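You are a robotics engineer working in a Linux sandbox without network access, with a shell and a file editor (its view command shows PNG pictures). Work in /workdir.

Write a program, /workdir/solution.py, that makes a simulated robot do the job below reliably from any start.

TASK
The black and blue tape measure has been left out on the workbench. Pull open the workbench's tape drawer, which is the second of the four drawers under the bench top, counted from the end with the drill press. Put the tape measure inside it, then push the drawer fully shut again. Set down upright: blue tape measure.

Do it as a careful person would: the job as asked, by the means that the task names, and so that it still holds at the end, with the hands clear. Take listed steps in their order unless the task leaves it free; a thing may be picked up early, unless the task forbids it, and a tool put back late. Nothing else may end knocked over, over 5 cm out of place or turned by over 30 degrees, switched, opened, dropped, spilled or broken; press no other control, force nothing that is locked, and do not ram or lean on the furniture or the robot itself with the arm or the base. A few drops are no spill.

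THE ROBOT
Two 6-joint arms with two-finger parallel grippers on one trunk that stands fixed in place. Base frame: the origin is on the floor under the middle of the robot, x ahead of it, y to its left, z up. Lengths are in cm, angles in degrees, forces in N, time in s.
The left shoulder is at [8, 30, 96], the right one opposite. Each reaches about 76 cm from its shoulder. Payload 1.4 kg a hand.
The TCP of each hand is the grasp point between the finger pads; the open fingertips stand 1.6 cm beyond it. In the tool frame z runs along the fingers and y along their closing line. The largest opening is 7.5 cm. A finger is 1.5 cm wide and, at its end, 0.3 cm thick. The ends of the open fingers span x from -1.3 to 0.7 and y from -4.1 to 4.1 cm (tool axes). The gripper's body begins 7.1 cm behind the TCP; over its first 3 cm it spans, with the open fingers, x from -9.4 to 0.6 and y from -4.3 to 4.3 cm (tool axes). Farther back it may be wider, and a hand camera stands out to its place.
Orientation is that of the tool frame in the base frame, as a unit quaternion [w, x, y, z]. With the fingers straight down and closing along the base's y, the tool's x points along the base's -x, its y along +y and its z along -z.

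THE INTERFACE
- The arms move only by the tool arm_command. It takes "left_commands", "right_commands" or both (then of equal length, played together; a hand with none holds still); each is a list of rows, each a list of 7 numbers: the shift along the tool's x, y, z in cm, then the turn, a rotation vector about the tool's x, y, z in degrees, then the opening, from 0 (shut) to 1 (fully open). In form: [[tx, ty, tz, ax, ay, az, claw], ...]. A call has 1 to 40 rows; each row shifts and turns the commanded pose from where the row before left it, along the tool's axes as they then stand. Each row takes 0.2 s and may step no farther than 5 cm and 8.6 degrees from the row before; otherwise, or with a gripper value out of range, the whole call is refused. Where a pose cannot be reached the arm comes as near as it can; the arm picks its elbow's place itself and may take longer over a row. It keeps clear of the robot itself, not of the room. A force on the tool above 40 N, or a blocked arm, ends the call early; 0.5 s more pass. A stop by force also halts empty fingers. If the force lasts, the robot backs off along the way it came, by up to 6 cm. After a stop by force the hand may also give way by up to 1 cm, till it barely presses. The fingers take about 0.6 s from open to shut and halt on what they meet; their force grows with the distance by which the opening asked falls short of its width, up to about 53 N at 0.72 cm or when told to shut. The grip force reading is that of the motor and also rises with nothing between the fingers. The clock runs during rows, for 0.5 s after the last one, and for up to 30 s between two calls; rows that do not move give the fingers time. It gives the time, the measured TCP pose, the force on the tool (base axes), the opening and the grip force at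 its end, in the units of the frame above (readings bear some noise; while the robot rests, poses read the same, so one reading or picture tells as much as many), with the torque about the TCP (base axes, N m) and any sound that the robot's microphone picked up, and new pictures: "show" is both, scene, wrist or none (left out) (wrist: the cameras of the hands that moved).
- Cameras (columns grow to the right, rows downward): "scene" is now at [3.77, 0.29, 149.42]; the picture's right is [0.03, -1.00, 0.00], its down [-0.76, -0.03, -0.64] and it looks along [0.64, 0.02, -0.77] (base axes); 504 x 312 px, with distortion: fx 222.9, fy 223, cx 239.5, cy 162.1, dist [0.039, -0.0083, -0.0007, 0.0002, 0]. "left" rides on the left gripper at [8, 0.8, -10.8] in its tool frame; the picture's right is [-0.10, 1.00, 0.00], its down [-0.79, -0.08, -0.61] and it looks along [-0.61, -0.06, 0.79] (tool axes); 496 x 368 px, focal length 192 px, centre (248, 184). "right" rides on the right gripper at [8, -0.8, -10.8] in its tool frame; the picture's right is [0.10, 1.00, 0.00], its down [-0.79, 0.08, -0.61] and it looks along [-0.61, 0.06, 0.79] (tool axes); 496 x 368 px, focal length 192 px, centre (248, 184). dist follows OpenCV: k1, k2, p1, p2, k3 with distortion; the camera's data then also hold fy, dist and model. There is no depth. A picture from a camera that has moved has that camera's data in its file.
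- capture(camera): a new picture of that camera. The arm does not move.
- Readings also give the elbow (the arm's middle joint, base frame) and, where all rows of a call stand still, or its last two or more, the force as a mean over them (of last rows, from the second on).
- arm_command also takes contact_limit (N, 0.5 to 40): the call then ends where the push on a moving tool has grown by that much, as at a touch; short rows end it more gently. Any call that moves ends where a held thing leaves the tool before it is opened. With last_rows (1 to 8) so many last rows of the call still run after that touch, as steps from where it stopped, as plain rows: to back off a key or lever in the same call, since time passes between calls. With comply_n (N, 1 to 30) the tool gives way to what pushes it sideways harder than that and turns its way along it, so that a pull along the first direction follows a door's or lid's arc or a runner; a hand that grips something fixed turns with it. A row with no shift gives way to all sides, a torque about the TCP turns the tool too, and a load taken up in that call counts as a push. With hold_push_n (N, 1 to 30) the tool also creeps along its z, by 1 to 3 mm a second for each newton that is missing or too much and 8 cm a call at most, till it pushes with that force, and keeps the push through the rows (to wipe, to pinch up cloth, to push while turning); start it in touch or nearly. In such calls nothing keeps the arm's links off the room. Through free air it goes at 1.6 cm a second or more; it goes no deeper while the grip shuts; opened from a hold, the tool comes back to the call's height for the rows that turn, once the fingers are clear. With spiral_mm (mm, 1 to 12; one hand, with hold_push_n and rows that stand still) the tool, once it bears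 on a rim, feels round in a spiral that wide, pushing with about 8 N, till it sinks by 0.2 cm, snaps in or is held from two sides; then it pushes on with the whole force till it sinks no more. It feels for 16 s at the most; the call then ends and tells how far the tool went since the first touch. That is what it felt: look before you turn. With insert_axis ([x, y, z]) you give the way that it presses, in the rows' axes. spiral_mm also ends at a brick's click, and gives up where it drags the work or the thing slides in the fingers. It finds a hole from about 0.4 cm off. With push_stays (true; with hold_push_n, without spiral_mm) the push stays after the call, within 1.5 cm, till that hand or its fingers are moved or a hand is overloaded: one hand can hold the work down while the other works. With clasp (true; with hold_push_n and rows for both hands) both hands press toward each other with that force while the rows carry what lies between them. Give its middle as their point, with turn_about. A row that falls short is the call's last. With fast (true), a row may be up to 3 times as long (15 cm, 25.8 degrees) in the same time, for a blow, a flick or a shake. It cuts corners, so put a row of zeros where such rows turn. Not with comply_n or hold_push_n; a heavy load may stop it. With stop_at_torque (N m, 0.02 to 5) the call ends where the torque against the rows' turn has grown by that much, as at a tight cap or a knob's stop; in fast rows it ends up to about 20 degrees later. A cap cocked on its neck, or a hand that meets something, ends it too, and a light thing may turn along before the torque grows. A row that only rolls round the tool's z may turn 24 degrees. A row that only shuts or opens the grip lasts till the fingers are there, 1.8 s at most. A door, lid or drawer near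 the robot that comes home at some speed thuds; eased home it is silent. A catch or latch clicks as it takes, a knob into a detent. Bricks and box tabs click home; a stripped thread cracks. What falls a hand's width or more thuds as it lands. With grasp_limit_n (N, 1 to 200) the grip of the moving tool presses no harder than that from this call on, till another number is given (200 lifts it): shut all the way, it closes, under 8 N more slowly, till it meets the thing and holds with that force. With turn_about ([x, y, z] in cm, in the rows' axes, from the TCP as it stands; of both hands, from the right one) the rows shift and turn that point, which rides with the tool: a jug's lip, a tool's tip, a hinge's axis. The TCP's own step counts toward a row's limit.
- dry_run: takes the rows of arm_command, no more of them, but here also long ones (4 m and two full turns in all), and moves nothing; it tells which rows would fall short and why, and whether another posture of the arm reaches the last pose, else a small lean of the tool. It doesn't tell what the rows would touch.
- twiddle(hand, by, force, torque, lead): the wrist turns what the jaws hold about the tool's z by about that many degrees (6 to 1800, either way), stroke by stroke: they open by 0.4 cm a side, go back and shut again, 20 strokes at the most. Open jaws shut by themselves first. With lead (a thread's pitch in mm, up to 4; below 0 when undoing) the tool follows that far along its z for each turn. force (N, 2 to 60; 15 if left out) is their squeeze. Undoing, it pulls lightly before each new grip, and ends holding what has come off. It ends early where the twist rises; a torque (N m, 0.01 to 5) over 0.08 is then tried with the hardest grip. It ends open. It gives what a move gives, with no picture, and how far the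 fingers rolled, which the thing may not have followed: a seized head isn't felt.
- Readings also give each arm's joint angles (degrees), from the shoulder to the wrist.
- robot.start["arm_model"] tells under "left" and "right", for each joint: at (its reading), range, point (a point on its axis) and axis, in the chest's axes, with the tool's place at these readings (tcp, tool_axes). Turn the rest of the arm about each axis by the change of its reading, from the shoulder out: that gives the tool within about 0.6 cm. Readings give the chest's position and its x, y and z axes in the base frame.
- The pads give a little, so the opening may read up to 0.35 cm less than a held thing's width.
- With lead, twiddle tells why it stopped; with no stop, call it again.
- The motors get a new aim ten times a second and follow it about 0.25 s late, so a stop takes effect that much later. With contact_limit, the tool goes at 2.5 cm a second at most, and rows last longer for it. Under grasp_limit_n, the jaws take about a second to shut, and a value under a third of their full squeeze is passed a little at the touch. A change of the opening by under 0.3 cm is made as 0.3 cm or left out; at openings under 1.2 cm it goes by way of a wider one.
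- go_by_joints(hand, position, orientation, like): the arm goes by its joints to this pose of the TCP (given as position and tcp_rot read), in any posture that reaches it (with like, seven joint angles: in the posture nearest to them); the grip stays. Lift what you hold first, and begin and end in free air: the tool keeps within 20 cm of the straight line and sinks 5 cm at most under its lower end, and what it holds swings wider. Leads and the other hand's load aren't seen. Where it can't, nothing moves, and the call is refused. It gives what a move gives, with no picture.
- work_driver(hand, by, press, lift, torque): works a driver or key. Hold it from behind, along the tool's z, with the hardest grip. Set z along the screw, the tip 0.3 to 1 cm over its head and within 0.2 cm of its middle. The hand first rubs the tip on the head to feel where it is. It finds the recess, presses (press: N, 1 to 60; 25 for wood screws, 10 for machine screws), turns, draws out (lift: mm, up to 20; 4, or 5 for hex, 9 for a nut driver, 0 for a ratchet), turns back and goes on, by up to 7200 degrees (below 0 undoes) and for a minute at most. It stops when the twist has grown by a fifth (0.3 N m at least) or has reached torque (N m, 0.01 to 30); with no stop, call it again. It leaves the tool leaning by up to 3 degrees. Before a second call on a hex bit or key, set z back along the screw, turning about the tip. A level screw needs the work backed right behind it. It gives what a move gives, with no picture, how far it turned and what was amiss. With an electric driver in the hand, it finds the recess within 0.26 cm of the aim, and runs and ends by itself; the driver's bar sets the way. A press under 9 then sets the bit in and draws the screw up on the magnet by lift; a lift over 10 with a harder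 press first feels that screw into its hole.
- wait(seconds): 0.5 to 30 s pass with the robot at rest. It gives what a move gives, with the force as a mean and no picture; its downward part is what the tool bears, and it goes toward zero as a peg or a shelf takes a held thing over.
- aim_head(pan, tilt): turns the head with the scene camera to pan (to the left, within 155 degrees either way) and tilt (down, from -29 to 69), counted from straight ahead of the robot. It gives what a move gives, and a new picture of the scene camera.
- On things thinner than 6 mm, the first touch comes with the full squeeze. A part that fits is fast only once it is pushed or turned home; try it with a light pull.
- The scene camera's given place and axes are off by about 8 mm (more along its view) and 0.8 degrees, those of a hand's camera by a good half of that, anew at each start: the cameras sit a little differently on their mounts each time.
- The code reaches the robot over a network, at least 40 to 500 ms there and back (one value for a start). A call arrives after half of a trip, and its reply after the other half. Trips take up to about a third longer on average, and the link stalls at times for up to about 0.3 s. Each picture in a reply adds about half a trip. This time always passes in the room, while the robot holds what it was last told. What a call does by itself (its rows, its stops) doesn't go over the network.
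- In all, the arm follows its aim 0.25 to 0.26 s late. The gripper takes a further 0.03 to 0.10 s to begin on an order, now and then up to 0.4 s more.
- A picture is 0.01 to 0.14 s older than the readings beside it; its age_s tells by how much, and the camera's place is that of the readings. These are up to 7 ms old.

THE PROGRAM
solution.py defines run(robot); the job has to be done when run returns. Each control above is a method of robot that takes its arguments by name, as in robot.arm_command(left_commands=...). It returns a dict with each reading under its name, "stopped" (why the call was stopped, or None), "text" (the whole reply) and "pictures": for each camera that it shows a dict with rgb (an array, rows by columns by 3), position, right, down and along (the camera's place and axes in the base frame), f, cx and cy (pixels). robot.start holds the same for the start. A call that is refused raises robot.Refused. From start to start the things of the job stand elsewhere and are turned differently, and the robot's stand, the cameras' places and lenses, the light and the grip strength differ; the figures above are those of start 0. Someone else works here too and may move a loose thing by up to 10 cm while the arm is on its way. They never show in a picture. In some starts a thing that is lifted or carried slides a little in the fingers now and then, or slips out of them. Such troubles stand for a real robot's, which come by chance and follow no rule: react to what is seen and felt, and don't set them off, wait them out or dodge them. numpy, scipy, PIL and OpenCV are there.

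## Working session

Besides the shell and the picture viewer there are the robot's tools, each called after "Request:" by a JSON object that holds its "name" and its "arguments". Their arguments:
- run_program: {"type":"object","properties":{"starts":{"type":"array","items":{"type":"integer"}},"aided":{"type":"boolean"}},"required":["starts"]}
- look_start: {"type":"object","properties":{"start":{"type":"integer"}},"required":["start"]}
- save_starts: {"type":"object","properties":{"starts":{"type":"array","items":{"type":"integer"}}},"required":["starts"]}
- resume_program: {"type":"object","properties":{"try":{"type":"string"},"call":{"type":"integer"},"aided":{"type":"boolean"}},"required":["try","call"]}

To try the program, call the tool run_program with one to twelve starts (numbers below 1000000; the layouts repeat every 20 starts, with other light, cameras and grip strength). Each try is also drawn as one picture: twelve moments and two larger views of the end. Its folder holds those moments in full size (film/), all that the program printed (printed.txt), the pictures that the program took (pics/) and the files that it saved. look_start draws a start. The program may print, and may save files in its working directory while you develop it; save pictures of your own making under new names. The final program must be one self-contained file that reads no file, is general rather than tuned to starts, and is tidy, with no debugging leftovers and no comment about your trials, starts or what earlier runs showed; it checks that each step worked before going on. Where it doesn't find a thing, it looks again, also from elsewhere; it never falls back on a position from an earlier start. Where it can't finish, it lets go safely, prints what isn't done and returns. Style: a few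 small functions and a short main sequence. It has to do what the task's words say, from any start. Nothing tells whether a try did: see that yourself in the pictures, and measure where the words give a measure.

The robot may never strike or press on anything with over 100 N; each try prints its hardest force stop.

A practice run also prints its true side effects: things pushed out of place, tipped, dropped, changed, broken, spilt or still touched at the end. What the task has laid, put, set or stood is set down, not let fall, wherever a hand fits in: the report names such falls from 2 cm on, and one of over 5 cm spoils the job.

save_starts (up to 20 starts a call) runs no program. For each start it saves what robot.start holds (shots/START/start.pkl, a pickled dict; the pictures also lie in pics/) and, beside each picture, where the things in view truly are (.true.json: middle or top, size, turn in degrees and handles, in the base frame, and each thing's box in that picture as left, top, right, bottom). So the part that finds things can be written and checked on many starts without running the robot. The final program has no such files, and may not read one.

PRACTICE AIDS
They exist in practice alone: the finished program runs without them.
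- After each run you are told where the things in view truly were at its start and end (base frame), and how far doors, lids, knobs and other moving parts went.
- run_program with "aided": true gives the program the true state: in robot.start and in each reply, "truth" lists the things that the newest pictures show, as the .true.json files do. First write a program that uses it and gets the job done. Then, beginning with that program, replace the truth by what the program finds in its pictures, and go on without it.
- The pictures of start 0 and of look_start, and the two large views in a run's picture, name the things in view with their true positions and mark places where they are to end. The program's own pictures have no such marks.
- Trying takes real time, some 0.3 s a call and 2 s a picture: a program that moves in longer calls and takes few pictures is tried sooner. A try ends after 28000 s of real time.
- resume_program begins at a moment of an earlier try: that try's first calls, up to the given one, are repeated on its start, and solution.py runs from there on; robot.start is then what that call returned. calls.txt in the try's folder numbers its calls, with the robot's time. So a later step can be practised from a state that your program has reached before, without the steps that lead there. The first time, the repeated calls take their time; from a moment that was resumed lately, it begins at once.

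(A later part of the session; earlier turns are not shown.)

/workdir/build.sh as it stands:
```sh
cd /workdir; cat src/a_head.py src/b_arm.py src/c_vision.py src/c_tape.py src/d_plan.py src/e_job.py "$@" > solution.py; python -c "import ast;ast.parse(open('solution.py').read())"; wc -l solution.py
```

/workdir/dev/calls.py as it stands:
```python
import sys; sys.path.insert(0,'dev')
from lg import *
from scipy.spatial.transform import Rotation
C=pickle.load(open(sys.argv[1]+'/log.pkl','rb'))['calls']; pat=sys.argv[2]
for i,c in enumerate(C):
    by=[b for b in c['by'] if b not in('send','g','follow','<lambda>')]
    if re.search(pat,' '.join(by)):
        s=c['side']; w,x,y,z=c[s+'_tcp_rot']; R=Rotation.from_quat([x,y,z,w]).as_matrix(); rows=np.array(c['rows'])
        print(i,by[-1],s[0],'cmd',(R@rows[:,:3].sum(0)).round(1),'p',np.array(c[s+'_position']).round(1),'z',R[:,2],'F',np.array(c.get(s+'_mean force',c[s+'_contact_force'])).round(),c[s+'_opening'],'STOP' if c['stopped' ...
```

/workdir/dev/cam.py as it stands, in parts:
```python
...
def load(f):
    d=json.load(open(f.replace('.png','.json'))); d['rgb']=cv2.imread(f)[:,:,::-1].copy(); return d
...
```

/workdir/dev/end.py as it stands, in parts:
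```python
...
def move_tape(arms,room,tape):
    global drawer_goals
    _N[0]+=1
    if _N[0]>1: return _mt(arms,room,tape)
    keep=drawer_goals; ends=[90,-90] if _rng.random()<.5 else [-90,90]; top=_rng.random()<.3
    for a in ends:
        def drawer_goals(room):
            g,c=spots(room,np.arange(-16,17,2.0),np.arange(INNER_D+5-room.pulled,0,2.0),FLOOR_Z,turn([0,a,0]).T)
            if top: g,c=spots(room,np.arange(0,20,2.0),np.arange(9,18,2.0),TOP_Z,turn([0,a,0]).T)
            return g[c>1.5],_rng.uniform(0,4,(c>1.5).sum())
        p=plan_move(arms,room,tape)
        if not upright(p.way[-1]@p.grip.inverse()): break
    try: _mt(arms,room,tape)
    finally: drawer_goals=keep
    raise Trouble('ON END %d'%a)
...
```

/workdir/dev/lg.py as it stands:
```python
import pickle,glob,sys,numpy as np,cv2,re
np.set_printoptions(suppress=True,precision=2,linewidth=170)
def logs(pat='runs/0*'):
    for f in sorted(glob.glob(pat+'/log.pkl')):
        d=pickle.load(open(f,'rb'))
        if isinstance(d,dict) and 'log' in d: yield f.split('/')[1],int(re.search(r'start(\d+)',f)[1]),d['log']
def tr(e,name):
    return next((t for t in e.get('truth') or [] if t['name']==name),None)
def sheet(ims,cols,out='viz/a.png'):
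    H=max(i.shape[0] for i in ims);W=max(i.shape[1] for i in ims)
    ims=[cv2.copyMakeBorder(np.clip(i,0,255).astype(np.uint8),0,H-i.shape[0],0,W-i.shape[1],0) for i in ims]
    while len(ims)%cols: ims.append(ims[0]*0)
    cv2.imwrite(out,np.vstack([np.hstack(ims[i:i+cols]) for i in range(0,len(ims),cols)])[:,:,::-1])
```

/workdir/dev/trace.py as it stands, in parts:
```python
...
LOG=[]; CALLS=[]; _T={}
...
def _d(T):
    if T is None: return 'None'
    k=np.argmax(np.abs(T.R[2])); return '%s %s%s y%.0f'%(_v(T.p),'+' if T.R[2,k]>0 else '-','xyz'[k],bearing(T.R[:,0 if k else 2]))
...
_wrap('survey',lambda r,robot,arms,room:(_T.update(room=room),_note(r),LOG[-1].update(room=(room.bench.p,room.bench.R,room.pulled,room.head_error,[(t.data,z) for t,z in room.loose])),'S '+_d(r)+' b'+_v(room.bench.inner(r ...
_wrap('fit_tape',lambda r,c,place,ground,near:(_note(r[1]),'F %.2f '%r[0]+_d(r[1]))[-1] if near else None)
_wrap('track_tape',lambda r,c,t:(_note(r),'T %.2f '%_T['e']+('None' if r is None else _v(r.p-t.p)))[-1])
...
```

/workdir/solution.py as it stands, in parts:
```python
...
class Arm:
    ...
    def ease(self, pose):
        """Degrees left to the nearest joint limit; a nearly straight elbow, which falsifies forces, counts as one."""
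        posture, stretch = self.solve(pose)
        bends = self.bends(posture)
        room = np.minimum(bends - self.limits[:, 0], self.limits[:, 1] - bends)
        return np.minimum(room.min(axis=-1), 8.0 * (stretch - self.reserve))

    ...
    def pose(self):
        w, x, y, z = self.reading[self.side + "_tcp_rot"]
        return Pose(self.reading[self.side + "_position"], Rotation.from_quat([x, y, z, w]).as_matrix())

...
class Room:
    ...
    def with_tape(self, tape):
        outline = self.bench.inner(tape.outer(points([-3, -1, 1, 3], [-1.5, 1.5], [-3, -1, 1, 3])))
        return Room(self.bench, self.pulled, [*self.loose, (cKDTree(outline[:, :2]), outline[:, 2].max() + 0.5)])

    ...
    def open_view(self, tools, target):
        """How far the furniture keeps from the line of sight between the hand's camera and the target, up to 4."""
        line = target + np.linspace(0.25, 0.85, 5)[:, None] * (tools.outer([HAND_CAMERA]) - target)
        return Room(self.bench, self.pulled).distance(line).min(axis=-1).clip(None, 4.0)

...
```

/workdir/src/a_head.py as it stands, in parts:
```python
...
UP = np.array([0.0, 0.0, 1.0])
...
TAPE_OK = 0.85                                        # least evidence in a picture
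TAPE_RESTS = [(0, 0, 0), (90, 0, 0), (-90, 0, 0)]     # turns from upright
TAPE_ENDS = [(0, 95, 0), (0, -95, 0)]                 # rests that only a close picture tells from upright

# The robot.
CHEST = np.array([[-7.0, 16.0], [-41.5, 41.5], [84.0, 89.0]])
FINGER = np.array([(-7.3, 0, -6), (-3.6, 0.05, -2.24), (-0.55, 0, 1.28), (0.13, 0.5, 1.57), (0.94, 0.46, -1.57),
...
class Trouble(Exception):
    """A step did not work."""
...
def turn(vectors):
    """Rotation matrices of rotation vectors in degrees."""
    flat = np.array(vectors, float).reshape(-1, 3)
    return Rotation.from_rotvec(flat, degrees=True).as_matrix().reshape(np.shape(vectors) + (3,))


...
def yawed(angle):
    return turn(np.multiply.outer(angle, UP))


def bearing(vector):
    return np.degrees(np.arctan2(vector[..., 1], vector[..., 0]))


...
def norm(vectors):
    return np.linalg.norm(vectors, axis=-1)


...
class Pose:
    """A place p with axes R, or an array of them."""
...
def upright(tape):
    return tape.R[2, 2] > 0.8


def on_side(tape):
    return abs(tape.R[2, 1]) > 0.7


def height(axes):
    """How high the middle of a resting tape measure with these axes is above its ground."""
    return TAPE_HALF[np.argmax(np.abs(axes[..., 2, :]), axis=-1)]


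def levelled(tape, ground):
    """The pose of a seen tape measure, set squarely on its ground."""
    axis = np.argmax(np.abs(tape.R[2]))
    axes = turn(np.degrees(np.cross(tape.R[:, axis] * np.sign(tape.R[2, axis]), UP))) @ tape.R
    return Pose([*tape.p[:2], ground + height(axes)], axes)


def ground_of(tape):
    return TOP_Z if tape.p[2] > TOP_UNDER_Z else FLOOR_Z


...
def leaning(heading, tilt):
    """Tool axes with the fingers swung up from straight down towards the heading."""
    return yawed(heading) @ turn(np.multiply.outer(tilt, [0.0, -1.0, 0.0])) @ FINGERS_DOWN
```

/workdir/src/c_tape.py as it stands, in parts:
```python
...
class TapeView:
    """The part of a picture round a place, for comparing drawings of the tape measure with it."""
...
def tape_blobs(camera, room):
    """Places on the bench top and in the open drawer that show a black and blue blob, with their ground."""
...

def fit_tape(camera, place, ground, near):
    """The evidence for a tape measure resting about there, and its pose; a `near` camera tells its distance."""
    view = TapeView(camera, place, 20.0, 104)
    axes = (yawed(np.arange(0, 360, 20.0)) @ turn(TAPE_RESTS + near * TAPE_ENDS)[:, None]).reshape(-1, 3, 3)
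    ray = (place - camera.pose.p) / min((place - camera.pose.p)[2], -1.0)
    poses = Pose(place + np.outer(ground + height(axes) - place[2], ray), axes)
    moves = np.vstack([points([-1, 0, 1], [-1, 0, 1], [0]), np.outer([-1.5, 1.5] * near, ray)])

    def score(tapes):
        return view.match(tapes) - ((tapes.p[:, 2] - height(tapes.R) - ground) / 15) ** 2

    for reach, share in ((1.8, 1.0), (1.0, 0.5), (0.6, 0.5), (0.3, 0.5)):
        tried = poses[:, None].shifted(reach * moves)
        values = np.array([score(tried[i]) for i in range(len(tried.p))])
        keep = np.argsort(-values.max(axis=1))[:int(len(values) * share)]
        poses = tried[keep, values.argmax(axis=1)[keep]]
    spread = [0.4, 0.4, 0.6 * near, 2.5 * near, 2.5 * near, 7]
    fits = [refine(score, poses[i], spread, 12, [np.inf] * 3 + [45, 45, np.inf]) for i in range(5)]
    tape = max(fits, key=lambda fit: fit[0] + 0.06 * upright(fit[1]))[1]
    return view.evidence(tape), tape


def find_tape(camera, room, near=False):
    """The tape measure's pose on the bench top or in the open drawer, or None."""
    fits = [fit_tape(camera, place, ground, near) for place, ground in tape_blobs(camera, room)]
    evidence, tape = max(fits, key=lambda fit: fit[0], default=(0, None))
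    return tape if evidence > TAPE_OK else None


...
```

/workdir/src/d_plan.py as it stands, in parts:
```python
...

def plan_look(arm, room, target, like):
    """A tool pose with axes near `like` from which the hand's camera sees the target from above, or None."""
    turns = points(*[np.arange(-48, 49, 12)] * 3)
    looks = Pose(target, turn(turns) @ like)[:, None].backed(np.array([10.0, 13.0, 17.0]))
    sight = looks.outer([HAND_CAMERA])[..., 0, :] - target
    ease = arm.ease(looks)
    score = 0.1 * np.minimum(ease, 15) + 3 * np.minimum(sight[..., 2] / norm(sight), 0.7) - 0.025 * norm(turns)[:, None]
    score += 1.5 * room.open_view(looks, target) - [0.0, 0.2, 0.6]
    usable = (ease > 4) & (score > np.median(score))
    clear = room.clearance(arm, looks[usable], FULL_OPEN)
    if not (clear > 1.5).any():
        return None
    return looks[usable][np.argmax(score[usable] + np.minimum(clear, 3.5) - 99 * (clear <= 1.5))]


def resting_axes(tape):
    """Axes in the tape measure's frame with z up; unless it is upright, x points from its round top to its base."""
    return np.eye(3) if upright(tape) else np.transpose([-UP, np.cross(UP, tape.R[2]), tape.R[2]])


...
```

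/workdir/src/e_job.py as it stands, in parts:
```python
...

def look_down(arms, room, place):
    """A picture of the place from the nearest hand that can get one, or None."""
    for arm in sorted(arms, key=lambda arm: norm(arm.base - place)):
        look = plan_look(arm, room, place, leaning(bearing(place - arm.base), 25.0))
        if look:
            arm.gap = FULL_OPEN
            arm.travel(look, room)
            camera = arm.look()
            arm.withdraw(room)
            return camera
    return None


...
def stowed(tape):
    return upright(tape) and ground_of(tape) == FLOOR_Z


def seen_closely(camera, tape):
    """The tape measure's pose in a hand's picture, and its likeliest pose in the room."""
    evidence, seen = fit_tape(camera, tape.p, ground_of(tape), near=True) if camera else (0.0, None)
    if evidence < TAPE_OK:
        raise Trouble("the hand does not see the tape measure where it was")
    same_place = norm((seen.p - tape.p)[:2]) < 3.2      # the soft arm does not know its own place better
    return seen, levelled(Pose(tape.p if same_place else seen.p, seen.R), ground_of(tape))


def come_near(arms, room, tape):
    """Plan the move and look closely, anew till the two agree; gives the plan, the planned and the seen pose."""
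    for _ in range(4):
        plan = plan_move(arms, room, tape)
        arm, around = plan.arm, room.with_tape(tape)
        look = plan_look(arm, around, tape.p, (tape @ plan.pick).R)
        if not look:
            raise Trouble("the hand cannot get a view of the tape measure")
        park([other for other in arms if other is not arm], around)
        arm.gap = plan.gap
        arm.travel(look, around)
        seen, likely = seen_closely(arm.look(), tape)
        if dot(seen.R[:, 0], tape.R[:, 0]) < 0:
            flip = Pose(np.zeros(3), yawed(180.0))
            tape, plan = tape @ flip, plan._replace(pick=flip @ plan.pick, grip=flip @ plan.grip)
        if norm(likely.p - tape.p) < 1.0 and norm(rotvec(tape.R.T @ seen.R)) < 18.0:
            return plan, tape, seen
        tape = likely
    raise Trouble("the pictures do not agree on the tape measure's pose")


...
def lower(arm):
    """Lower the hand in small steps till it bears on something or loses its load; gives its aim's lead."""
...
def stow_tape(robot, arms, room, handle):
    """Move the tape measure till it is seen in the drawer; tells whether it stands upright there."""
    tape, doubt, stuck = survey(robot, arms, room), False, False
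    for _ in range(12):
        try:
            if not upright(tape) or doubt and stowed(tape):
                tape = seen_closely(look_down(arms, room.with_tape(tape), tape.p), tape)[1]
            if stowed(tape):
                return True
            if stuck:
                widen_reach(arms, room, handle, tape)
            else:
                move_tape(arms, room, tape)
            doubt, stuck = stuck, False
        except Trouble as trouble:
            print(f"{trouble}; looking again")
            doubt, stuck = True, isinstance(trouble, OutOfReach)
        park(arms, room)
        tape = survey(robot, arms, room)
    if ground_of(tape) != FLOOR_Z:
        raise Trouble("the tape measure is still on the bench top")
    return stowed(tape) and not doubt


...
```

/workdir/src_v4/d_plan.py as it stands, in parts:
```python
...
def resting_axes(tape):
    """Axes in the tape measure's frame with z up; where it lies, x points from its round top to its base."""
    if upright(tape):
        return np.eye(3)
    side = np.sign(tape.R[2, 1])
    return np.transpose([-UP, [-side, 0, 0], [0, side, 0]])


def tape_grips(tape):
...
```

View /workdir/viz/a.png

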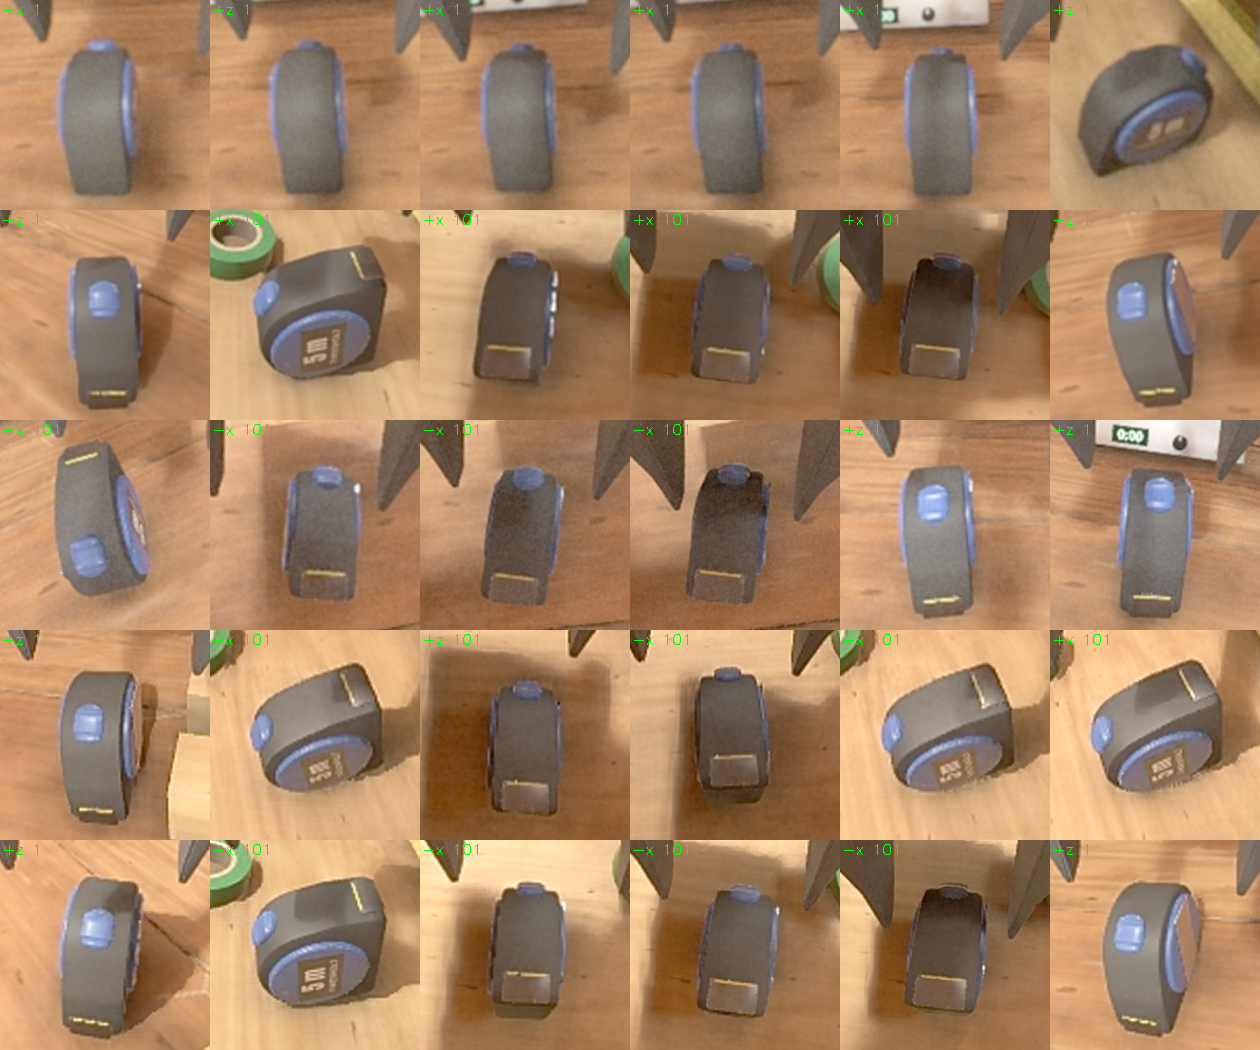

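```bash
cd /workdir; cat > dev/sub.py <<'E'
def sub(f,*pairs):
    s=open(f).read()
    for a,b in pairs:
        assert s.count(a)==1,(f,a,s.count(a)); s=s.replace(a,b)
    open(f,'w').write(s)
def span(f,a,b):
    s=open(f).read(); return s[s.index(a):s.index(b,s.index(a))]
E
python - <<'E'
exec(open('dev/sub.py').read())
sub('src/a_head.py',
 (span('src/a_head.py','TAPE_RESTS =','\n# The robot'),"TAPE_RESTS = [(0, 0, 0), (90, 0, 0), (-90, 0, 0), (0, -101, 0)]     # upright, on a side, on its back end\n"),
 (span('src/a_head.py','    axis = np.argmax(np.abs(tape.R[2]))','    return Pose([*tape.p[:2]'),
 '''    ups = turn(TAPE_RESTS)[:, 2] @ tape.R.T
    axes = turn(np.degrees(np.cross(ups[np.argmax(ups[:, 2])], UP))) @ tape.R
'''),
 ("def height(axes):",'''def all_round(rests):
    """The axes of these rests at all headings."""
    return (yawed(np.arange(0, 360, 20.0)) @ turn(rests)[:, None]).reshape(-1, 3, 3)


def height(axes):'''))
sub('src/c_tape.py',
 (span('src/c_tape.py','def fit_tape','    ray = '),'''def fit_tape(camera, place, ground, axes, near):
    """The evidence for a tape measure resting about there with some of these axes, and its pose.

    A `near` camera tells its distance too.
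    """
    view = TapeView(camera, place, 20.0, 104)
'''),
 ("fit_tape(camera, place, ground, near) for place, ground in tape_blobs(camera, room)]",
  "fit_tape(camera, *blob, all_round(TAPE_RESTS[:3]), near) for blob in tape_blobs(camera, room)]"))
sub('src/d_plan.py',
 ("    return np.eye(3) if upright(tape) else np.transpose([-UP, np.cross(UP, tape.R[2]), tape.R[2]])\n",
  '''    if upright(tape):
        return np.eye(3)
    up, across = tape.R[2], np.cross(UP, tape.R[2])
    across /= norm(across)
    return np.transpose([np.cross(across, up), across, up])
'''),
 ('''def plan_look(arm, room, target, like):
    """A tool pose with axes near `like` from which the hand's camera sees the target from above, or None."""''',
  '''def plan_look(arm, room, target, like, face=UP):
    """A tool pose with axes near `like` from which the hand sees the target's top and that face, or None."""'''),
 ("    ease = arm.ease(looks)\n    score = 0.1 * np.minimum(ease, 15) + 3 * np.minimum(sight[..., 2] / norm(sight), 0.7) - 0.025 * norm(turns)[:, None]\n    score += 1.5 * room.open_view(looks, target) - [0.0, 0.2, 0.6]\n",
  "    sight /= norm(sight)[..., None]\n    ease = arm.ease(looks)\n    score = 3 * np.minimum(sight[..., 2], 0.7) + 5 * np.minimum(np.abs(sight @ face), 0.5) - [0.0, 0.2, 0.6]\n    score += 0.1 * np.minimum(ease, 15) + 1.5 * room.open_view(looks, target) - 0.025 * norm(turns)[:, None]\n"))
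sub('src/e_job.py',
 ("def look_down(arms, room, place):","def look_down(arms, room, place, face=UP):"),
 ("leaning(bearing(place - arm.base), 25.0))","leaning(bearing(place - arm.base), 25.0), face)"),
 (span('src/e_job.py','def seen_closely','    if evidence < TAPE_OK'),'''def seen_closely(camera, tape, axes=None):
    """The tape measure's pose in a hand's picture, and its likeliest pose in the room."""
    if axes is None:
        known = upright(tape) or on_side(tape)      # seen edge on, a tape measure on its end looks upright
        axes = all_round(TAPE_RESTS[:3]) if known else yawed(np.linspace(-30, 30, 41)) @ tape.R
    evidence, seen = fit_tape(camera, tape.p, ground_of(tape), axes, near=True) if camera else (0.0, None)
'''),
 ('''def come_near(''','''def inspect_tape(arms, room, tape):
    """The tape measure's pose from a close picture of a flat side, which shows how it rests."""
    camera = look_down(arms, room.with_tape(tape), tape.p, face=tape.R[:, 1])
    return seen_closely(camera, tape, all_round(TAPE_RESTS))[1]


def come_near('''),
 ('''            if not upright(tape) or doubt and stowed(tape):
                tape = seen_closely(look_down(arms, room.with_tape(tape), tape.p), tape)[1]
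''','''            if doubt or not upright(tape):
                tape = inspect_tape(arms, room, tape)
'''))
sub('dev/trace.py',("lambda r,c,place,ground,near:","lambda r,c,place,ground,axes,near:"))
sub('dev/end.py',("ends=[90,-90] if _rng.random()<.5 else [-90,90]","ends=[-101]"))
E
cat > dev/insp.py <<'E'

# ---- development harness: inspect the upright tape measure before and after it is moved
_mt=move_tape
def move_tape(arms,room,tape):
    print('INSPECT',_d(inspect_tape(arms,room,tape))); LOG[-1]['insp']=1
    _mt(arms,room,tape); raise Trouble('CHECK')
_wd=work_drawer
def work_drawer(h,room,goal):
    return _wd(h,room,goal) if goal else h
E
sh build.sh dev/trace.py dev/end.py; python - <<'E'
exec(open('/workdir/solution.py').read().split('# ---- development tracing')[0])
for r in TAPE_RESTS:
    T=levelled(Pose([0,0,80],turn([4,-3,0])@yawed(33.)@turn(r)),75.4); a=resting_axes(T); print(r,T.p,np.linalg.det(a).round(3),(T.R@a)[2].round(2),a.T.round(2).tolist())
E
```

```text
1364 solution.py
(0, 0, 0) [ 0.    0.   78.75] 1.0 [0. 0. 1.] [[1.0, 0.0, 0.0], [0.0, 1.0, 0.0], [0.0, 0.0, 1.0]]
(90, 0, 0) [ 0.  0. 77.] 1.0 [-0.  0.  1.] [[-0.0, -0.0, -1.0], [-1.0, 0.0, 0.0], [0.0, 1.0, -0.0]]
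(-90, 0, 0) [ 0.  0. 77.] 1.0 [ 0. -0.  1.] [[0.0, -0.0, -1.0], [1.0, 0.0, -0.0], [0.0, -1.0, 0.0]]
(0, -101, 0) [ 0.  0. 79.] 1.0 [ 0. -0.  1.] [[-0.19, -0.0, -0.98], [-0.0, 1.0, 0.0], [0.98, 0.0, -0.19]]
```

Request:
{"name": "run_program", "arguments": {"starts": [12,0,10,6,9], "aided": true}}

```text
start 12: the program ran to its end; ended at 158 s after 84 calls; force stops 0; side effects: none; picture: runs/031_start12/film.png
truly, at the start (base frame, cm): tape drawer middle [75.4, -19.9, 77.7], slid to 0.0 (shut 0.0, open 33.0); tape measure middle [52.7, -28.2, 93.3], turned 142.0 degrees; pine block middle [44.9, -33.6, 91.9], turned -135.0 degrees; pine block middle [49.9, -38.5, 91.9], turned -135.0 degrees; pine block middle [54.8, -43.5, 91.9], turned -135.0 degrees; rag drawer middle [41.8, -53.5, 77.7], slid to 0.0 (shut 0.0, open 33.0)
truly, at the end (base frame, cm): tape drawer middle [57.2, -1.7, 77.7], slid to 25.82 (shut 0.0, open 33.0); tape measure middle [44.7, -6.3, 78.7], turned 133.0 degrees; tape drawer compartment top [59.3, -3.8, 75.4], turned -135.0 degrees; chuck guard middle [39.6, -58.0, 117.5], turned to 100.0 degrees (shut 0.0, open 100.0); pine block middle [44.9, -33.6, 91.9], turned -135.0 degrees; pine block middle [49.9, -38.5, 91.9], turned -135.0 degrees; pine block middle [54.8, -43.5, 91.9], turned -135.0 degrees; rag drawer middle [41.8, -53.5, 77.7], slid to 0.0 (shut 0.0, open 33.0)
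truly, parts that move: tape drawer slides from 0 (shut) to 330 (open) mm: 0 at the start, 0 to 258.2 on the way, 258.2 at the end; rag drawer slides from 0 (shut) to 330 (open) mm: 0 at the start, 0 to 0 on the way, 0 at the end; chuck guard turns from 0 (shut) to 100 (open) degrees: 100 at the start, 100 to 100 on the way, 100 at the end; drill switch turns from 0 (shut) to 50 (open) degrees: -0 at the start, -0 to -0 on the way, -0 at the end; drill speed dial turns from 0 (shut) to 120 (open) degrees: 0 at the start, 0 to 0 on the way, 0 at the end; drill feed handle turns from 0 (shut) to 100 (open) degrees: -0 at the start, -0 to -0 on the way, -0 at the end; ultrasonic bath timer knob turns from 0 (shut) to 270 (open) degrees: 0 at the start, 0 to 0 on the way, 0 at the end; ultrasonic bath power button slides from 0 (shut) to 2 (open) mm: -0 at the start, -0 to -0 on the way, -0 at the end
DRAWER 27.0
S [51.7,-28.6,93.3] +z y136 b[22.1,12.2,93.3]
  true [52.7, -28.2, 93.3] 142.0 1
P right 14.3 tilt24 goal [54.7,-25.7,93.3] +z y149 b[18.,12.2,93.3]
P right 14.3 tilt24 goal [54.7,-25.7,93.3] +z y149 b[18.,12.2,93.3]
F 1.96 [53.,-28.6,92.9] +z y142
T 1.93 [-0.3,0.4,0.6]
T 1.85 [0.1,-0.1,-0.1]
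grip 3.19
down [53.4,-25.8,95.2]
ON END -101; looking again
S [52.2,-26.3,93.3] +z y140 b[20.2,10.9,93.3]
  true [53.2, -25.8, 93.3] 149.0 1
F 1.81 [54.4,-25.5,91.9] +z y151
P right 14.6 tilt16 goal [44.1,-6.4,78.7] +z y134 b[12.,-9.,78.7]
F 1.89 [54.1,-26.2,92.4] +z y148
T 2.00 [-1.,0.5,1.]
T 2.02 [-0.,0.1,-0.]
grip 3.17
down [44.8,-6.,81.]
S [43.8,-6.2,78.8] +z y133 b[12.1,-9.4,78.7]
  true [44.7, -6.3, 78.7] 133.0 1
DRAWER 0.0
Done: the tape measure stands in the shut drawer.

start 0: the program ran to its end; ended at 240 s after 112 calls; force stops 0; side effects: tape measure tipped; picture: runs/031_start0/film.png
truly, at the start (base frame, cm): tape drawer middle [71.9, -23.5, 77.7], slid to 0.0 (shut 0.0, open 33.0); tape measure middle [51.4, -29.0, 93.3], turned -180.0 degrees; pine block middle [41.4, -37.1, 91.9], turned -135.0 degrees; pine block middle [46.3, -42.1, 91.9], turned -135.0 degrees; pine block middle [51.3, -47.0, 91.9], turned -135.0 degrees; rag drawer middle [38.3, -57.0, 77.7], slid to 0.0 (shut 0.0, open 33.0)
truly, at the end (base frame, cm): tape drawer middle [52.8, -4.4, 77.7], slid to 26.99 (shut 0.0, open 33.0); tape measure middle [42.2, -10.1, 78.8], turned 170.0 degrees; tape drawer compartment top [55.0, -6.5, 75.4], turned -135.0 degrees; chuck guard middle [36.1, -61.5, 117.5], turned to 100.0 degrees (shut 0.0, open 100.0); pine block middle [41.4, -37.1, 91.9], turned -135.0 degrees; pine block middle [46.3, -42.1, 91.9], turned -135.0 degrees; pine block middle [51.3, -47.0, 91.9], turned -135.0 degrees; drill chuck middle [39.2, -73.2, 116.1], turned to 0.0 degrees (shut 0.0, open 360.0); drill quill middle [39.2, -73.2, 120.9], slid to -0.0 (shut 0.0, open 5.5); rag drawer middle [38.3, -57.0, 77.7], slid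 to 0.0 (shut 0.0, open 33.0)
truly, parts that move: tape drawer slides from 0 (shut) to 330 (open) mm: 0 at the start, 0 to 269.9 on the way, 269.9 at the end; rag drawer slides from 0 (shut) to 330 (open) mm: 0 at the start, 0 to 0 on the way, 0 at the end; chuck guard turns from 0 (shut) to 100 (open) degrees: 100 at the start, 100 to 100 on the way, 100 at the end; drill chuck turns from 0 (shut) to 360 (open) degrees: 0 at the start, 0 to 0 on the way, 0 at the end; drill quill slides from 0 (shut) to 55 (open) mm: -0 at the start, -0 to -0 on the way, -0 at the end; drill switch turns from 0 (shut) to 50 (open) degrees: -0 at the start, -0 to -0 on the way, -0 at the end; drill speed dial turns from 0 (shut) to 120 (open) degrees: -0 at the start, -0 to -0 on the way, -0 at the end; ultrasonic bath timer knob turns from 0 (shut) to 270 (open) degrees: 0 at the start, 0 to 0 on the way, 0 at the end
DRAWER 27.0
S [50.9,-28.5,93.3] +z y-178 b[18.6,11.5,93.3]
  true [51.4, -29.0, 93.3] -180.0 1
P right 12.7 tilt44 goal [62.5,-13.7,93.6] +x y134 b[-0.,9.,93.6]
P right 13.0 tilt48 goal [53.9,-22.1,93.6] +x y134 b[12.,9.,93.6]
F 1.81 [52.3,-28.7,92.8] +z y174
T 1.65 [-0.4,-0.3,0.9]
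T 1.80 [-0.5,0.1,0.1]
grip 3.22
down [51.9,-21.3,93.5]
ON END -101; looking again
S [54.5,-23.,93.3] +z y-45 b[12.2,10.1,93.3]
  true [53.7, -22.7, 93.4] 139.0 101
F 1.89 [54.8,-21.9,93.1] +x y131
P right 19.3 tilt28 goal [56.2,-24.4,93.6] +x y149 b[12.,12.2,93.6]
F 1.98 [54.7,-22.9,93.6] +x y132
T 2.00 [-0.9,0.7,0.7]
T 1.98 [-0.2,-0.2,-0.1]
grip 3.16
down [55.1,-24.6,95.8]
S [56.1,-25.2,93.3] +z y-10 b[12.6,12.8,93.3]
  true [54.9, -25.1, 93.4] 156.0 101
P right 15.8 tilt24 goal [42.3,-10.2,78.8] +z y-16 b[12.,-7.7,78.8]
F 1.53 [56.6,-25.4,94.] +z y-25
T 1.61 [-0.6,-0.4,0.6]
T 1.64 [-0.1,0.,0.]
grip 3.19
down [43.2,-9.8,80.5]
S [43.4,-9.7,78.8] +z y2 b[10.9,-7.3,78.8]
  true [42.2, -10.1, 78.8] 170.0 101
DRAWER 0.0
Done: the tape measure stands in the shut drawer.

start 10: the program ran to its end; ended at 159 s after 83 calls; force stops 0; side effects: none; picture: runs/031_start10/film.png
truly, at the start (base frame, cm): tape drawer middle [71.9, -23.5, 77.7], slid to 0.0 (shut 0.0, open 33.0); tape measure middle [52.7, -25.5, 93.3], turned -71.0 degrees; pine block middle [41.4, -37.1, 91.9], turned -135.0 degrees; pine block middle [46.3, -42.1, 91.9], turned -135.0 degrees; pine block middle [51.3, -47.0, 91.9], turned -135.0 degrees; rag drawer middle [38.3, -57.0, 77.7], slid to 0.0 (shut 0.0, open 33.0)
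truly, at the end (base frame, cm): tape drawer middle [53.5, -5.0, 77.7], slid to 26.05 (shut 0.0, open 33.0); tape measure middle [41.4, -11.8, 78.7], turned -16.0 degrees; tape drawer compartment top [55.7, -7.2, 75.4], turned -135.0 degrees; pine block middle [41.4, -37.1, 91.9], turned -135.0 degrees; pine block middle [46.3, -42.1, 91.9], turned -135.0 degrees; pine block middle [51.3, -47.0, 91.9], turned -135.0 degrees; rag drawer middle [38.3, -57.0, 77.7], slid to 0.0 (shut 0.0, open 33.0); drill quill middle [39.2, -73.2, 120.9], slid to -0.0 (shut 0.0, open 5.5); drill speed dial middle [48.1, -72.8, 129.0], turned to 0.0 degrees (shut 0.0, open 120.0)
truly, parts that move: tape drawer slides from 0 (shut) to 330 (open) mm: 0 at the start, 0 to 260.5 on the way, 260.5 at the end; rag drawer slides from 0 (shut) to 330 (open) mm: 0 at the start, 0 to 0 on the way, 0 at the end; chuck guard turns from 0 (shut) to 100 (open) degrees: 100 at the start, 100 to 100 on the way, 100 at the end; drill chuck turns from 0 (shut) to 360 (open) degrees: 0 at the start, 0 to 0 on the way, 0 at the end; drill switch turns from 0 (shut) to 50 (open) degrees: -0 at the start, -0 to -0 on the way, -0 at the end; drill quill slides from 0 (shut) to 55 (open) mm: -0 at the start, -0 to -0 on the way, -0 at the end; drill speed dial turns from 0 (shut) to 120 (open) degrees: 0 at the start, 0 to 0 on the way, 0 at the end; ultrasonic bath timer knob turns from 0 (shut) to 270 (open) degrees: 0 at the start, 0 to 0 on the way, 0 at the end
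DRAWER 27.0
S [52.3,-26.5,93.3] +z y-75 b[15.4,10.7,93.3]
  true [52.7, -25.5, 93.3] -71.0 1
P right 18.5 tilt24 goal [53.6,-27.3,93.3] +z y-60 b[15.,12.2,93.3]
P right 18.5 tilt24 goal [53.6,-27.3,93.3] +z y-60 b[15.,12.2,93.3]
F 2.06 [53.,-24.9,94.8] +z y-70
T 2.01 [-0.2,0.4,-0.3]
T 1.98 [-0.1,-0.1,-0.4]
grip 3.19
down [52.2,-27.4,95.9]
ON END -101; looking again
S [51.4,-29.,93.3] +z y-66 b[17.8,11.8,93.3]
  true [51.8, -28.1, 93.3] -63.0 1
F 2.12 [53.,-27.6,93.9] +z y-61
P right 14.9 tilt16 goal [40.9,-10.3,78.8] +z y-15 b[12.,-8.8,78.8]
F 2.00 [52.2,-27.6,94.6] +z y-61
T 2.06 [-0.2,-0.2,0.1]
T 2.12 [-0.1,-0.,-0.3]
grip 3.19
down [41.3,-10.3,80.9]
S [41.3,-12.5,78.8] +z y-28 b[13.3,-7.,78.8]
  true [41.4, -11.8, 78.7] -16.0 1
DRAWER 0.0
Done: the tape measure stands in the shut drawer.

start 6: the program ran to its end; ended at 156 s after 82 calls; force stops 0; side effects: none; picture: runs/031_start6/film.png
truly, at the start (base frame, cm): tape drawer middle [75.4, -19.9, 77.7], slid to 0.0 (shut 0.0, open 33.0); tape measure middle [51.0, -20.2, 93.3], turned -54.0 degrees; pine block middle [44.9, -33.6, 91.9], turned -135.0 degrees; pine block middle [49.9, -38.5, 91.9], turned -135.0 degrees; pine block middle [54.8, -43.5, 91.9], turned -135.0 degrees; rag drawer middle [41.8, -53.5, 77.7], slid to 0.0 (shut 0.0, open 33.0); chuck guard middle [39.6, -58.0, 117.5], turned to 100.0 degrees (shut 0.0, open 100.0)
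truly, at the end (base frame, cm): tape drawer middle [56.7, -1.2, 77.7], slid to 26.44 (shut 0.0, open 33.0); tape measure middle [45.9, -9.0, 78.7], turned -15.0 degrees; tape drawer compartment top [58.9, -3.4, 75.4], turned -135.0 degrees; chuck guard middle [39.6, -58.0, 117.5], turned to 100.0 degrees (shut 0.0, open 100.0); pine block middle [44.9, -33.6, 91.9], turned -135.0 degrees; pine block middle [49.9, -38.5, 91.9], turned -135.0 degrees; drill chuck middle [42.8, -69.7, 116.1], turned to 0.0 degrees (shut 0.0, open 360.0); pine block middle [54.8, -43.5, 91.9], turned -135.0 degrees; drill quill middle [42.8, -69.7, 120.9], slid to -0.0 (shut 0.0, open 5.5); rag drawer middle [41.8, -53.5, 77.7], slid to 0.0 (shut 0.0, open 33.0)
truly, parts that move: tape drawer slides from 0 (shut) to 330 (open) mm: 0 at the start, 0 to 264.4 on the way, 264.4 at the end; rag drawer slides from 0 (shut) to 330 (open) mm: 0 at the start, 0 to 0 on the way, 0 at the end; chuck guard turns from 0 (shut) to 100 (open) degrees: 100 at the start, 100 to 100 on the way, 100 at the end; drill chuck turns from 0 (shut) to 360 (open) degrees: 0 at the start, 0 to 0 on the way, 0 at the end; drill quill slides from 0 (shut) to 55 (open) mm: -0 at the start, -0 to -0 on the way, -0 at the end; drill switch turns from 0 (shut) to 50 (open) degrees: -0 at the start, -0 to -0 on the way, -0 at the end; drill speed dial turns from 0 (shut) to 120 (open) degrees: -0 at the start, -0 to -0 on the way, -0 at the end; ultrasonic bath timer knob turns from 0 (shut) to 270 (open) degrees: 0 at the start, 0 to 0 on the way, 0 at the end
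DRAWER 27.0
S [51.1,-20.4,93.3] +z y-52 b[17.8,5.8,93.3]
  true [51.0, -20.2, 93.3] -54.0 1
P right 19.0 tilt24 goal [55.5,-25.,93.3] +z y-29 b[18.,12.2,93.3]
P right 19.0 tilt24 goal [55.5,-25.,93.3] +z y-29 b[18.,12.2,93.3]
F 1.95 [52.2,-19.5,95.1] +z y-53
T 2.00 [-0.4,0.5,-0.1]
T 2.01 [-0.3,0.2,-0.3]
grip 3.16
down [54.6,-25.1,96.7]
ON END -101; looking again
S [54.3,-26.,93.3] +z y-37 b[19.6,12.,93.3]
  true [54.3, -25.8, 93.3] -30.0 1
F 1.79 [56.2,-25.4,94.7] +z y-29
P right 15.6 tilt24 goal [45.6,-7.,78.8] +z y-14 b[12.,-7.5,78.8]
F 1.91 [55.7,-25.3,94.9] +z y-28
T 2.05 [-0.7,0.1,0.5]
T 2.09 [-0.1,-0.,-0.3]
grip 3.16
down [46.2,-6.6,84.2]
S [45.9,-9.,78.8] +z y-21 b[13.2,-5.9,78.8]
  true [45.9, -9.0, 78.7] -15.0 1
DRAWER 0.0
Done: the tape measure stands in the shut drawer.

start 9: the program ran to its end; ended at 338 s after 172 calls; force stops 0; side effects: tape measure was dropped, not set down; tape measure was let fall 13 cm into its place; picture: runs/031_start9/film.png
truly, at the start (base frame, cm): tape drawer middle [71.9, -23.5, 77.7], slid to 0.0 (shut 0.0, open 33.0); tape measure middle [56.3, -21.2, 93.3], turned -52.0 degrees; pine block middle [41.4, -37.1, 91.9], turned -135.0 degrees; pine block middle [46.3, -42.1, 91.9], turned -135.0 degrees; pine block middle [51.3, -47.0, 91.9], turned -135.0 degrees; rag drawer middle [38.3, -57.0, 77.7], slid to 0.0 (shut 0.0, open 33.0)
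truly, at the end (base frame, cm): tape drawer middle [53.0, -4.6, 77.7], slid to 26.73 (shut 0.0, open 33.0); tape measure middle [40.3, -11.0, 78.7], turned -13.0 degrees; tape drawer compartment top [55.2, -6.7, 75.4], turned -135.0 degrees; chuck guard middle [36.1, -61.5, 117.5], turned to 100.0 degrees (shut 0.0, open 100.0); pine block middle [41.4, -37.1, 91.9], turned -135.0 degrees; pine block middle [46.3, -42.1, 91.9], turned -135.0 degrees; pine block middle [51.3, -47.0, 91.9], turned -135.0 degrees; drill chuck middle [39.2, -73.2, 116.1], turned to 0.0 degrees (shut 0.0, open 360.0); drill quill middle [39.2, -73.2, 120.9], slid to -0.0 (shut 0.0, open 5.5); rag drawer middle [38.3, -57.0, 77.7], slid to 0.0 (shut 0.0, open 33.0)
truly, parts that move: tape drawer slides from 0 (shut) to 330 (open) mm: 0 at the start, 0 to 267.3 on the way, 267.3 at the end; rag drawer slides from 0 (shut) to 330 (open) mm: 0 at the start, 0 to 0 on the way, 0 at the end; chuck guard turns from 0 (shut) to 100 (open) degrees: 100 at the start, 100 to 100 on the way, 100 at the end; drill chuck turns from 0 (shut) to 360 (open) degrees: 0 at the start, 0 to 0 on the way, 0 at the end; drill quill slides from 0 (shut) to 55 (open) mm: -0 at the start, -0 to -0 on the way, -0 at the end; drill switch turns from 0 (shut) to 50 (open) degrees: -0 at the start, -0 to -0 on the way, -0 at the end; drill speed dial turns from 0 (shut) to 120 (open) degrees: 0 at the start, 0 to 0 on the way, 0 at the end; ultrasonic bath timer knob turns from 0 (shut) to 270 (open) degrees: 0 at the start, 0 to 0 on the way, 0 at the end
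DRAWER 27.0
S [55.5,-21.6,93.3] +z y-54 b[9.4,10.2,93.3]
  true [56.3, -21.2, 93.3] -52.0 1
P right 18.8 tilt40 goal [57.2,-22.8,93.3] +z y-30 b[9.,12.2,93.3]
P right 18.8 tilt40 goal [57.2,-22.8,93.3] +z y-30 b[9.,12.2,93.3]
F 2.01 [57.1,-20.7,94.3] +z y-52
T 1.86 [-0.4,0.5,-0.4]
T 1.84 [-0.1,-0.4,-0.2]
grip 3.17
down [57.7,-22.8,95.]
ON END -101; looking again
S [56.8,-23.9,93.3] +z y-37 b[10.,12.7,93.3]
  true [57.6, -23.2, 93.3] -28.0 1
F 1.85 [58.8,-22.9,93.7] +z y-30
P right 15.0 tilt28 goal [41.2,-11.3,78.7] +z y-15 b[12.,-7.2,78.7]
F 1.95 [58.3,-22.9,94.3] +z y-29
T 2.08 [-0.3,0.2,0.]
T 2.03 [0.1,-0.3,-0.3]
grip 3.17
right arm stopped: stopped in row 11 (right hand): the held thing left the tool; the commanded pose is now the measured one
down [46.9,-14.8,99.5]
the tape measure slipped out of the fingers; looking again
S [38.9,-15.8,77.] +y y-12 b[16.9,-5.7,77.]
  true [39.9, -15.2, 77.0] 176.0 90
F 1.85 [39.6,-14.,77.] +y y175
P right 11.6 tilt16 goal [55.,-24.9,91.6] +y y-150 b[12.,12.2,91.6]
F 1.64 [39.2,-14.7,78.1] +y y174
T 1.40 [-0.1,-0.3,0.]
T 1.52 [-0.,-0.1,-0.5]
grip 7.15
down [54.3,-25.2,95.1]
S [52.8,-25.5,91.6] +y y-142 b[14.,11.,91.6]
  true [54.2, -25.1, 91.6] -145.0 90
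F 2.05 [54.9,-24.6,92.] +y y-147
P right 16.8 tilt28 goal [52.9,-27.1,93.3] +z y60 b[15.,12.2,93.3]
F 1.87 [53.8,-24.8,91.7] +y y-147
T 1.66 [0.2,-0.2,0.2]
T 1.78 [-0.,-0.2,-0.4]
grip 7.23
down [53.3,-26.8,94.7]
S [53.,-27.4,93.3] +z y61 b[15.1,12.5,93.3]
  true [54.1, -27.3, 93.3] 60.0 1
P right 15.2 tilt16 goal [39.8,-9.9,78.7] +z y-15 b[12.,-9.2,78.7]
F 1.88 [54.1,-27.2,94.5] +z y59
T 1.71 [0.,-0.2,-0.]
T 1.52 [0.,0.,-0.6]
grip 3.17
down [40.2,-9.9,80.]
S [39.2,-11.3,78.8] +z y-5 b[13.5,-8.6,78.7]
  true [40.3, -11.0, 78.7] -13.0 1
DRAWER 0.0
Done: the tape measure stands in the shut drawer.
```

```bash
cd /workdir; python - <<'E'
exec(open('dev/sub.py').read())
sub('src/e_job.py',("            doubt, stuck = stuck, False\n","            doubt, stuck = stuck or not upright(tape), False\n"))
E
ls runs/023_start41 runs/031_start9; python - <<'E'
import pickle,glob
for r in ('031_start9','029_start3','023_start41','023_start39','028_start1'):
    C=pickle.load(open('runs/%s/log.pkl'%r,'rb'))['calls']
    for i,c in enumerate(C):
        if 'left the tool' in (c['stopped'] or ''):
            for k in C[i-2:i+1]:
                s=k['side']; print(r,k['time_s'],len(k['rows']),k[s+'_position'],k[s+'_contact_force'],k[s+'_opening'],k[s+'_grasp_force'],[l for l in k['text'].splitlines() if 'sound' in l.lower() or 'heard' in l.lower()],(k['stopped'] or '')[:20])
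E
```

```text
runs/023_start41:
calls.txt
film
film.png
log.pkl
pics
printed.txt
solution.py

runs/031_start9:
calls.txt
film
film.png
log.pkl
pics
printed.txt
solution.py
031_start9 138.3 3 [57.96, -23.05, 95.64] [-2.1, -0.3, -0.1] 3.17 57.9 [] 
031_start9 140.2 5 [55.64, -23.34, 96.37] [-4.5, -1.3, -6.4] 3.17 57.9 [] 
031_start9 143.4 21 [46.92, -14.76, 99.45] [0.1, 0.0, -0.6] 0.0 44.7 ['heard: thud'] stopped in row 11 (r
029_start3 68.6 3 [52.14, -26.57, 93.71] [-0.4, 1.1, 0.8] 3.18 60.1 [] 
029_start3 70.2 5 [51.56, -26.05, 95.03] [-6.7, 0.8, -4.9] 3.18 60.0 [] 
029_start3 73.5 11 [42.5, -15.32, 99.0] [1.2, 1.4, 0.2] 0.0 45.1 [] stopped in row 11 (r
023_start41 67.1 3 [54.49, -27.06, 93.68] [-3.4, -0.3, -0.3] 3.18 58.8 [] 
023_start41 68.7 5 [53.83, -27.08, 95.76] [-7.7, 0.7, -5.6] 3.18 59.1 [] 
023_start41 74.2 22 [46.16, -14.56, 89.74] [-0.2, -0.9, 0.3] 0.0 45.0 ['heard: thud'] stopped in row 22 (r
023_start39 74.3 3 [50.54, -22.42, 94.49] [-1.6, 1.2, 2.2] 3.18 54.9 [] 
023_start39 75.9 4 [49.58, -22.48, 95.23] [8.9, 2.0, -2.1] 3.18 54.9 [] 
023_start39 78.6 15 [45.48, -10.3, 98.1] [0.4, 0.3, 0.4] 0.0 38.7 ['heard: thud'] stopped in row 8 (ri
028_start1 276.8 3 [66.23, -24.46, 93.39] [-8.2, 0.4, 3.2] 7.39 56.0 [] 
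028_start1 278.4 5 [65.54, -24.71, 93.55] [-3.8, 1.1, -0.7] 7.39 55.5 [] 
028_start1 280.4 18 [58.96, -25.07, 94.53] [-2.0, -0.1, -2.0] 0.0 39.7 [] stopped in row 8 (ri
028_start1 359.0 3 [58.9, -27.46, 93.97] [2.9, -0.6, 2.3] 3.19 59.3 [] 
028_start1 360.4 4 [56.83, -27.35, 94.39] [6.2, 0.5, -2.9] 3.19 58.4 [] 
028_start1 362.5 22 [54.92, -23.03, 98.49] [0.9, 0.0, 0.0] 0.0 44.9 [] stopped in row 6 (ri
```

```bash
cd /workdir; python dev/calls.py runs/031_start6 'carry|set_down|lower' | cut -c1-140; sh build.sh dev/trace.py dev/insp.py
```

```text
25 carry r cmd [-2.  -0.6  2.9] p [ 49.2 -19.1  97.1] z [ 0.27 -0.31 -0.91] F [10.  3. -2.] 3.16  
26 carry r cmd [ 6.9 -4.6  0.2] p [ 54.5 -25.2  98.4] z [ 0.4 -0.2 -0.9] F [-5. -0. -4.] 3.16  
27 carry r cmd [-0.5  0.1  0.7] p [ 54.4 -25.2  98.9] z [ 0.36 -0.2  -0.91] F [-12.  -2.  -8.] 3.16  
28 nudge r cmd [-0.  -0.  -0.8] p [ 54.4 -25.2  97.8] z [ 0.35 -0.2  -0.92] F [7. 1. 0.] 3.16  
29 nudge r cmd [-0.  -0.  -0.8] p [ 54.3 -25.2  96.4] z [ 0.34 -0.2  -0.92] F [ 5.  1. -2.] 3.16  
30 nudge r cmd [ 0.   0.  -0.8] p [ 54.5 -25.2  96.1] z [ 0.35 -0.2  -0.92] F [11.  2.  3.] 3.16  
31 nudge r cmd [ 0.   0.  -0.8] p [ 54.4 -25.2  96. ] z [ 0.36 -0.2  -0.91] F [9. 2. 3.] 3.16  
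32 nudge r cmd [ 0.   0.  -0.8] p [ 54.4 -25.2  95.9] z [ 0.37 -0.19 -0.91] F [3. 1. 3.] 3.16  
33 nudge r cmd [ 0.  -0.   1.1] p [ 54.3 -25.2  96.2] z [ 0.36 -0.19 -0.91] F [-8. -1. -6.] 3.16  
34 grip r cmd [0. 0. 0.] p [ 54.6 -25.1  96.7] z [ 0.37 -0.19 -0.91] F [-6. -1. -3.] 5.97  
51 carry r cmd [-1.3  0.1  3.4] p [ 53.4 -25.6  96.5] z [ 0.31 -0.2  -0.93] F [ 3.  0. -4.] 3.16  
52 carry r cmd [-10.2  17.4  -6.6] p [45.8 -6.9 90.9] z [ 0.41 -0.11 -0.91] F [ 4.  3. -1.] 3.13  
53 carry r cmd [-0.2 -0.  -6.1] p [45.7 -7.  85.3] z [ 0.41 -0.1  -0.91] F [ 2.  2. -1.] 3.13  
54 nudge r cmd [-0.   0.  -0.8] p [45.7 -6.9 84.7] z [ 0.41 -0.1  -0.91] F [-0.  0. -1.] 3.13  
55 nudge r cmd [ 0.  -0.  -0.8] p [45.8 -6.9 84.5] z [ 0.41 -0.1  -0.91] F [3. 3. 3.] 3.13  
56 nudge r cmd [ 0.   0.  -0.8] p [45.8 -6.9 84.4] z [ 0.42 -0.1  -0.9 ] F [2. 2. 6.] 3.13  
57 nudge r cmd [-0.  -0.  -0.8] p [45.9 -6.9 84.3] z [ 0.41 -0.09 -0.9 ] F [ 1.  2. 10.] 3.13  
58 nudge r cmd [ 0.  -0.   1.2] p [45.8 -6.9 84.4] z [ 0.41 -0.09 -0.9 ] F [-0. -0.  4.] 3.13  
59 grip r cmd [0. 0. 0.] p [46.2 -6.6 84.2] z [ 0.43 -0.09 -0.9 ] F [-1. -1.  2.] 6.02  
1347 solution.py
```

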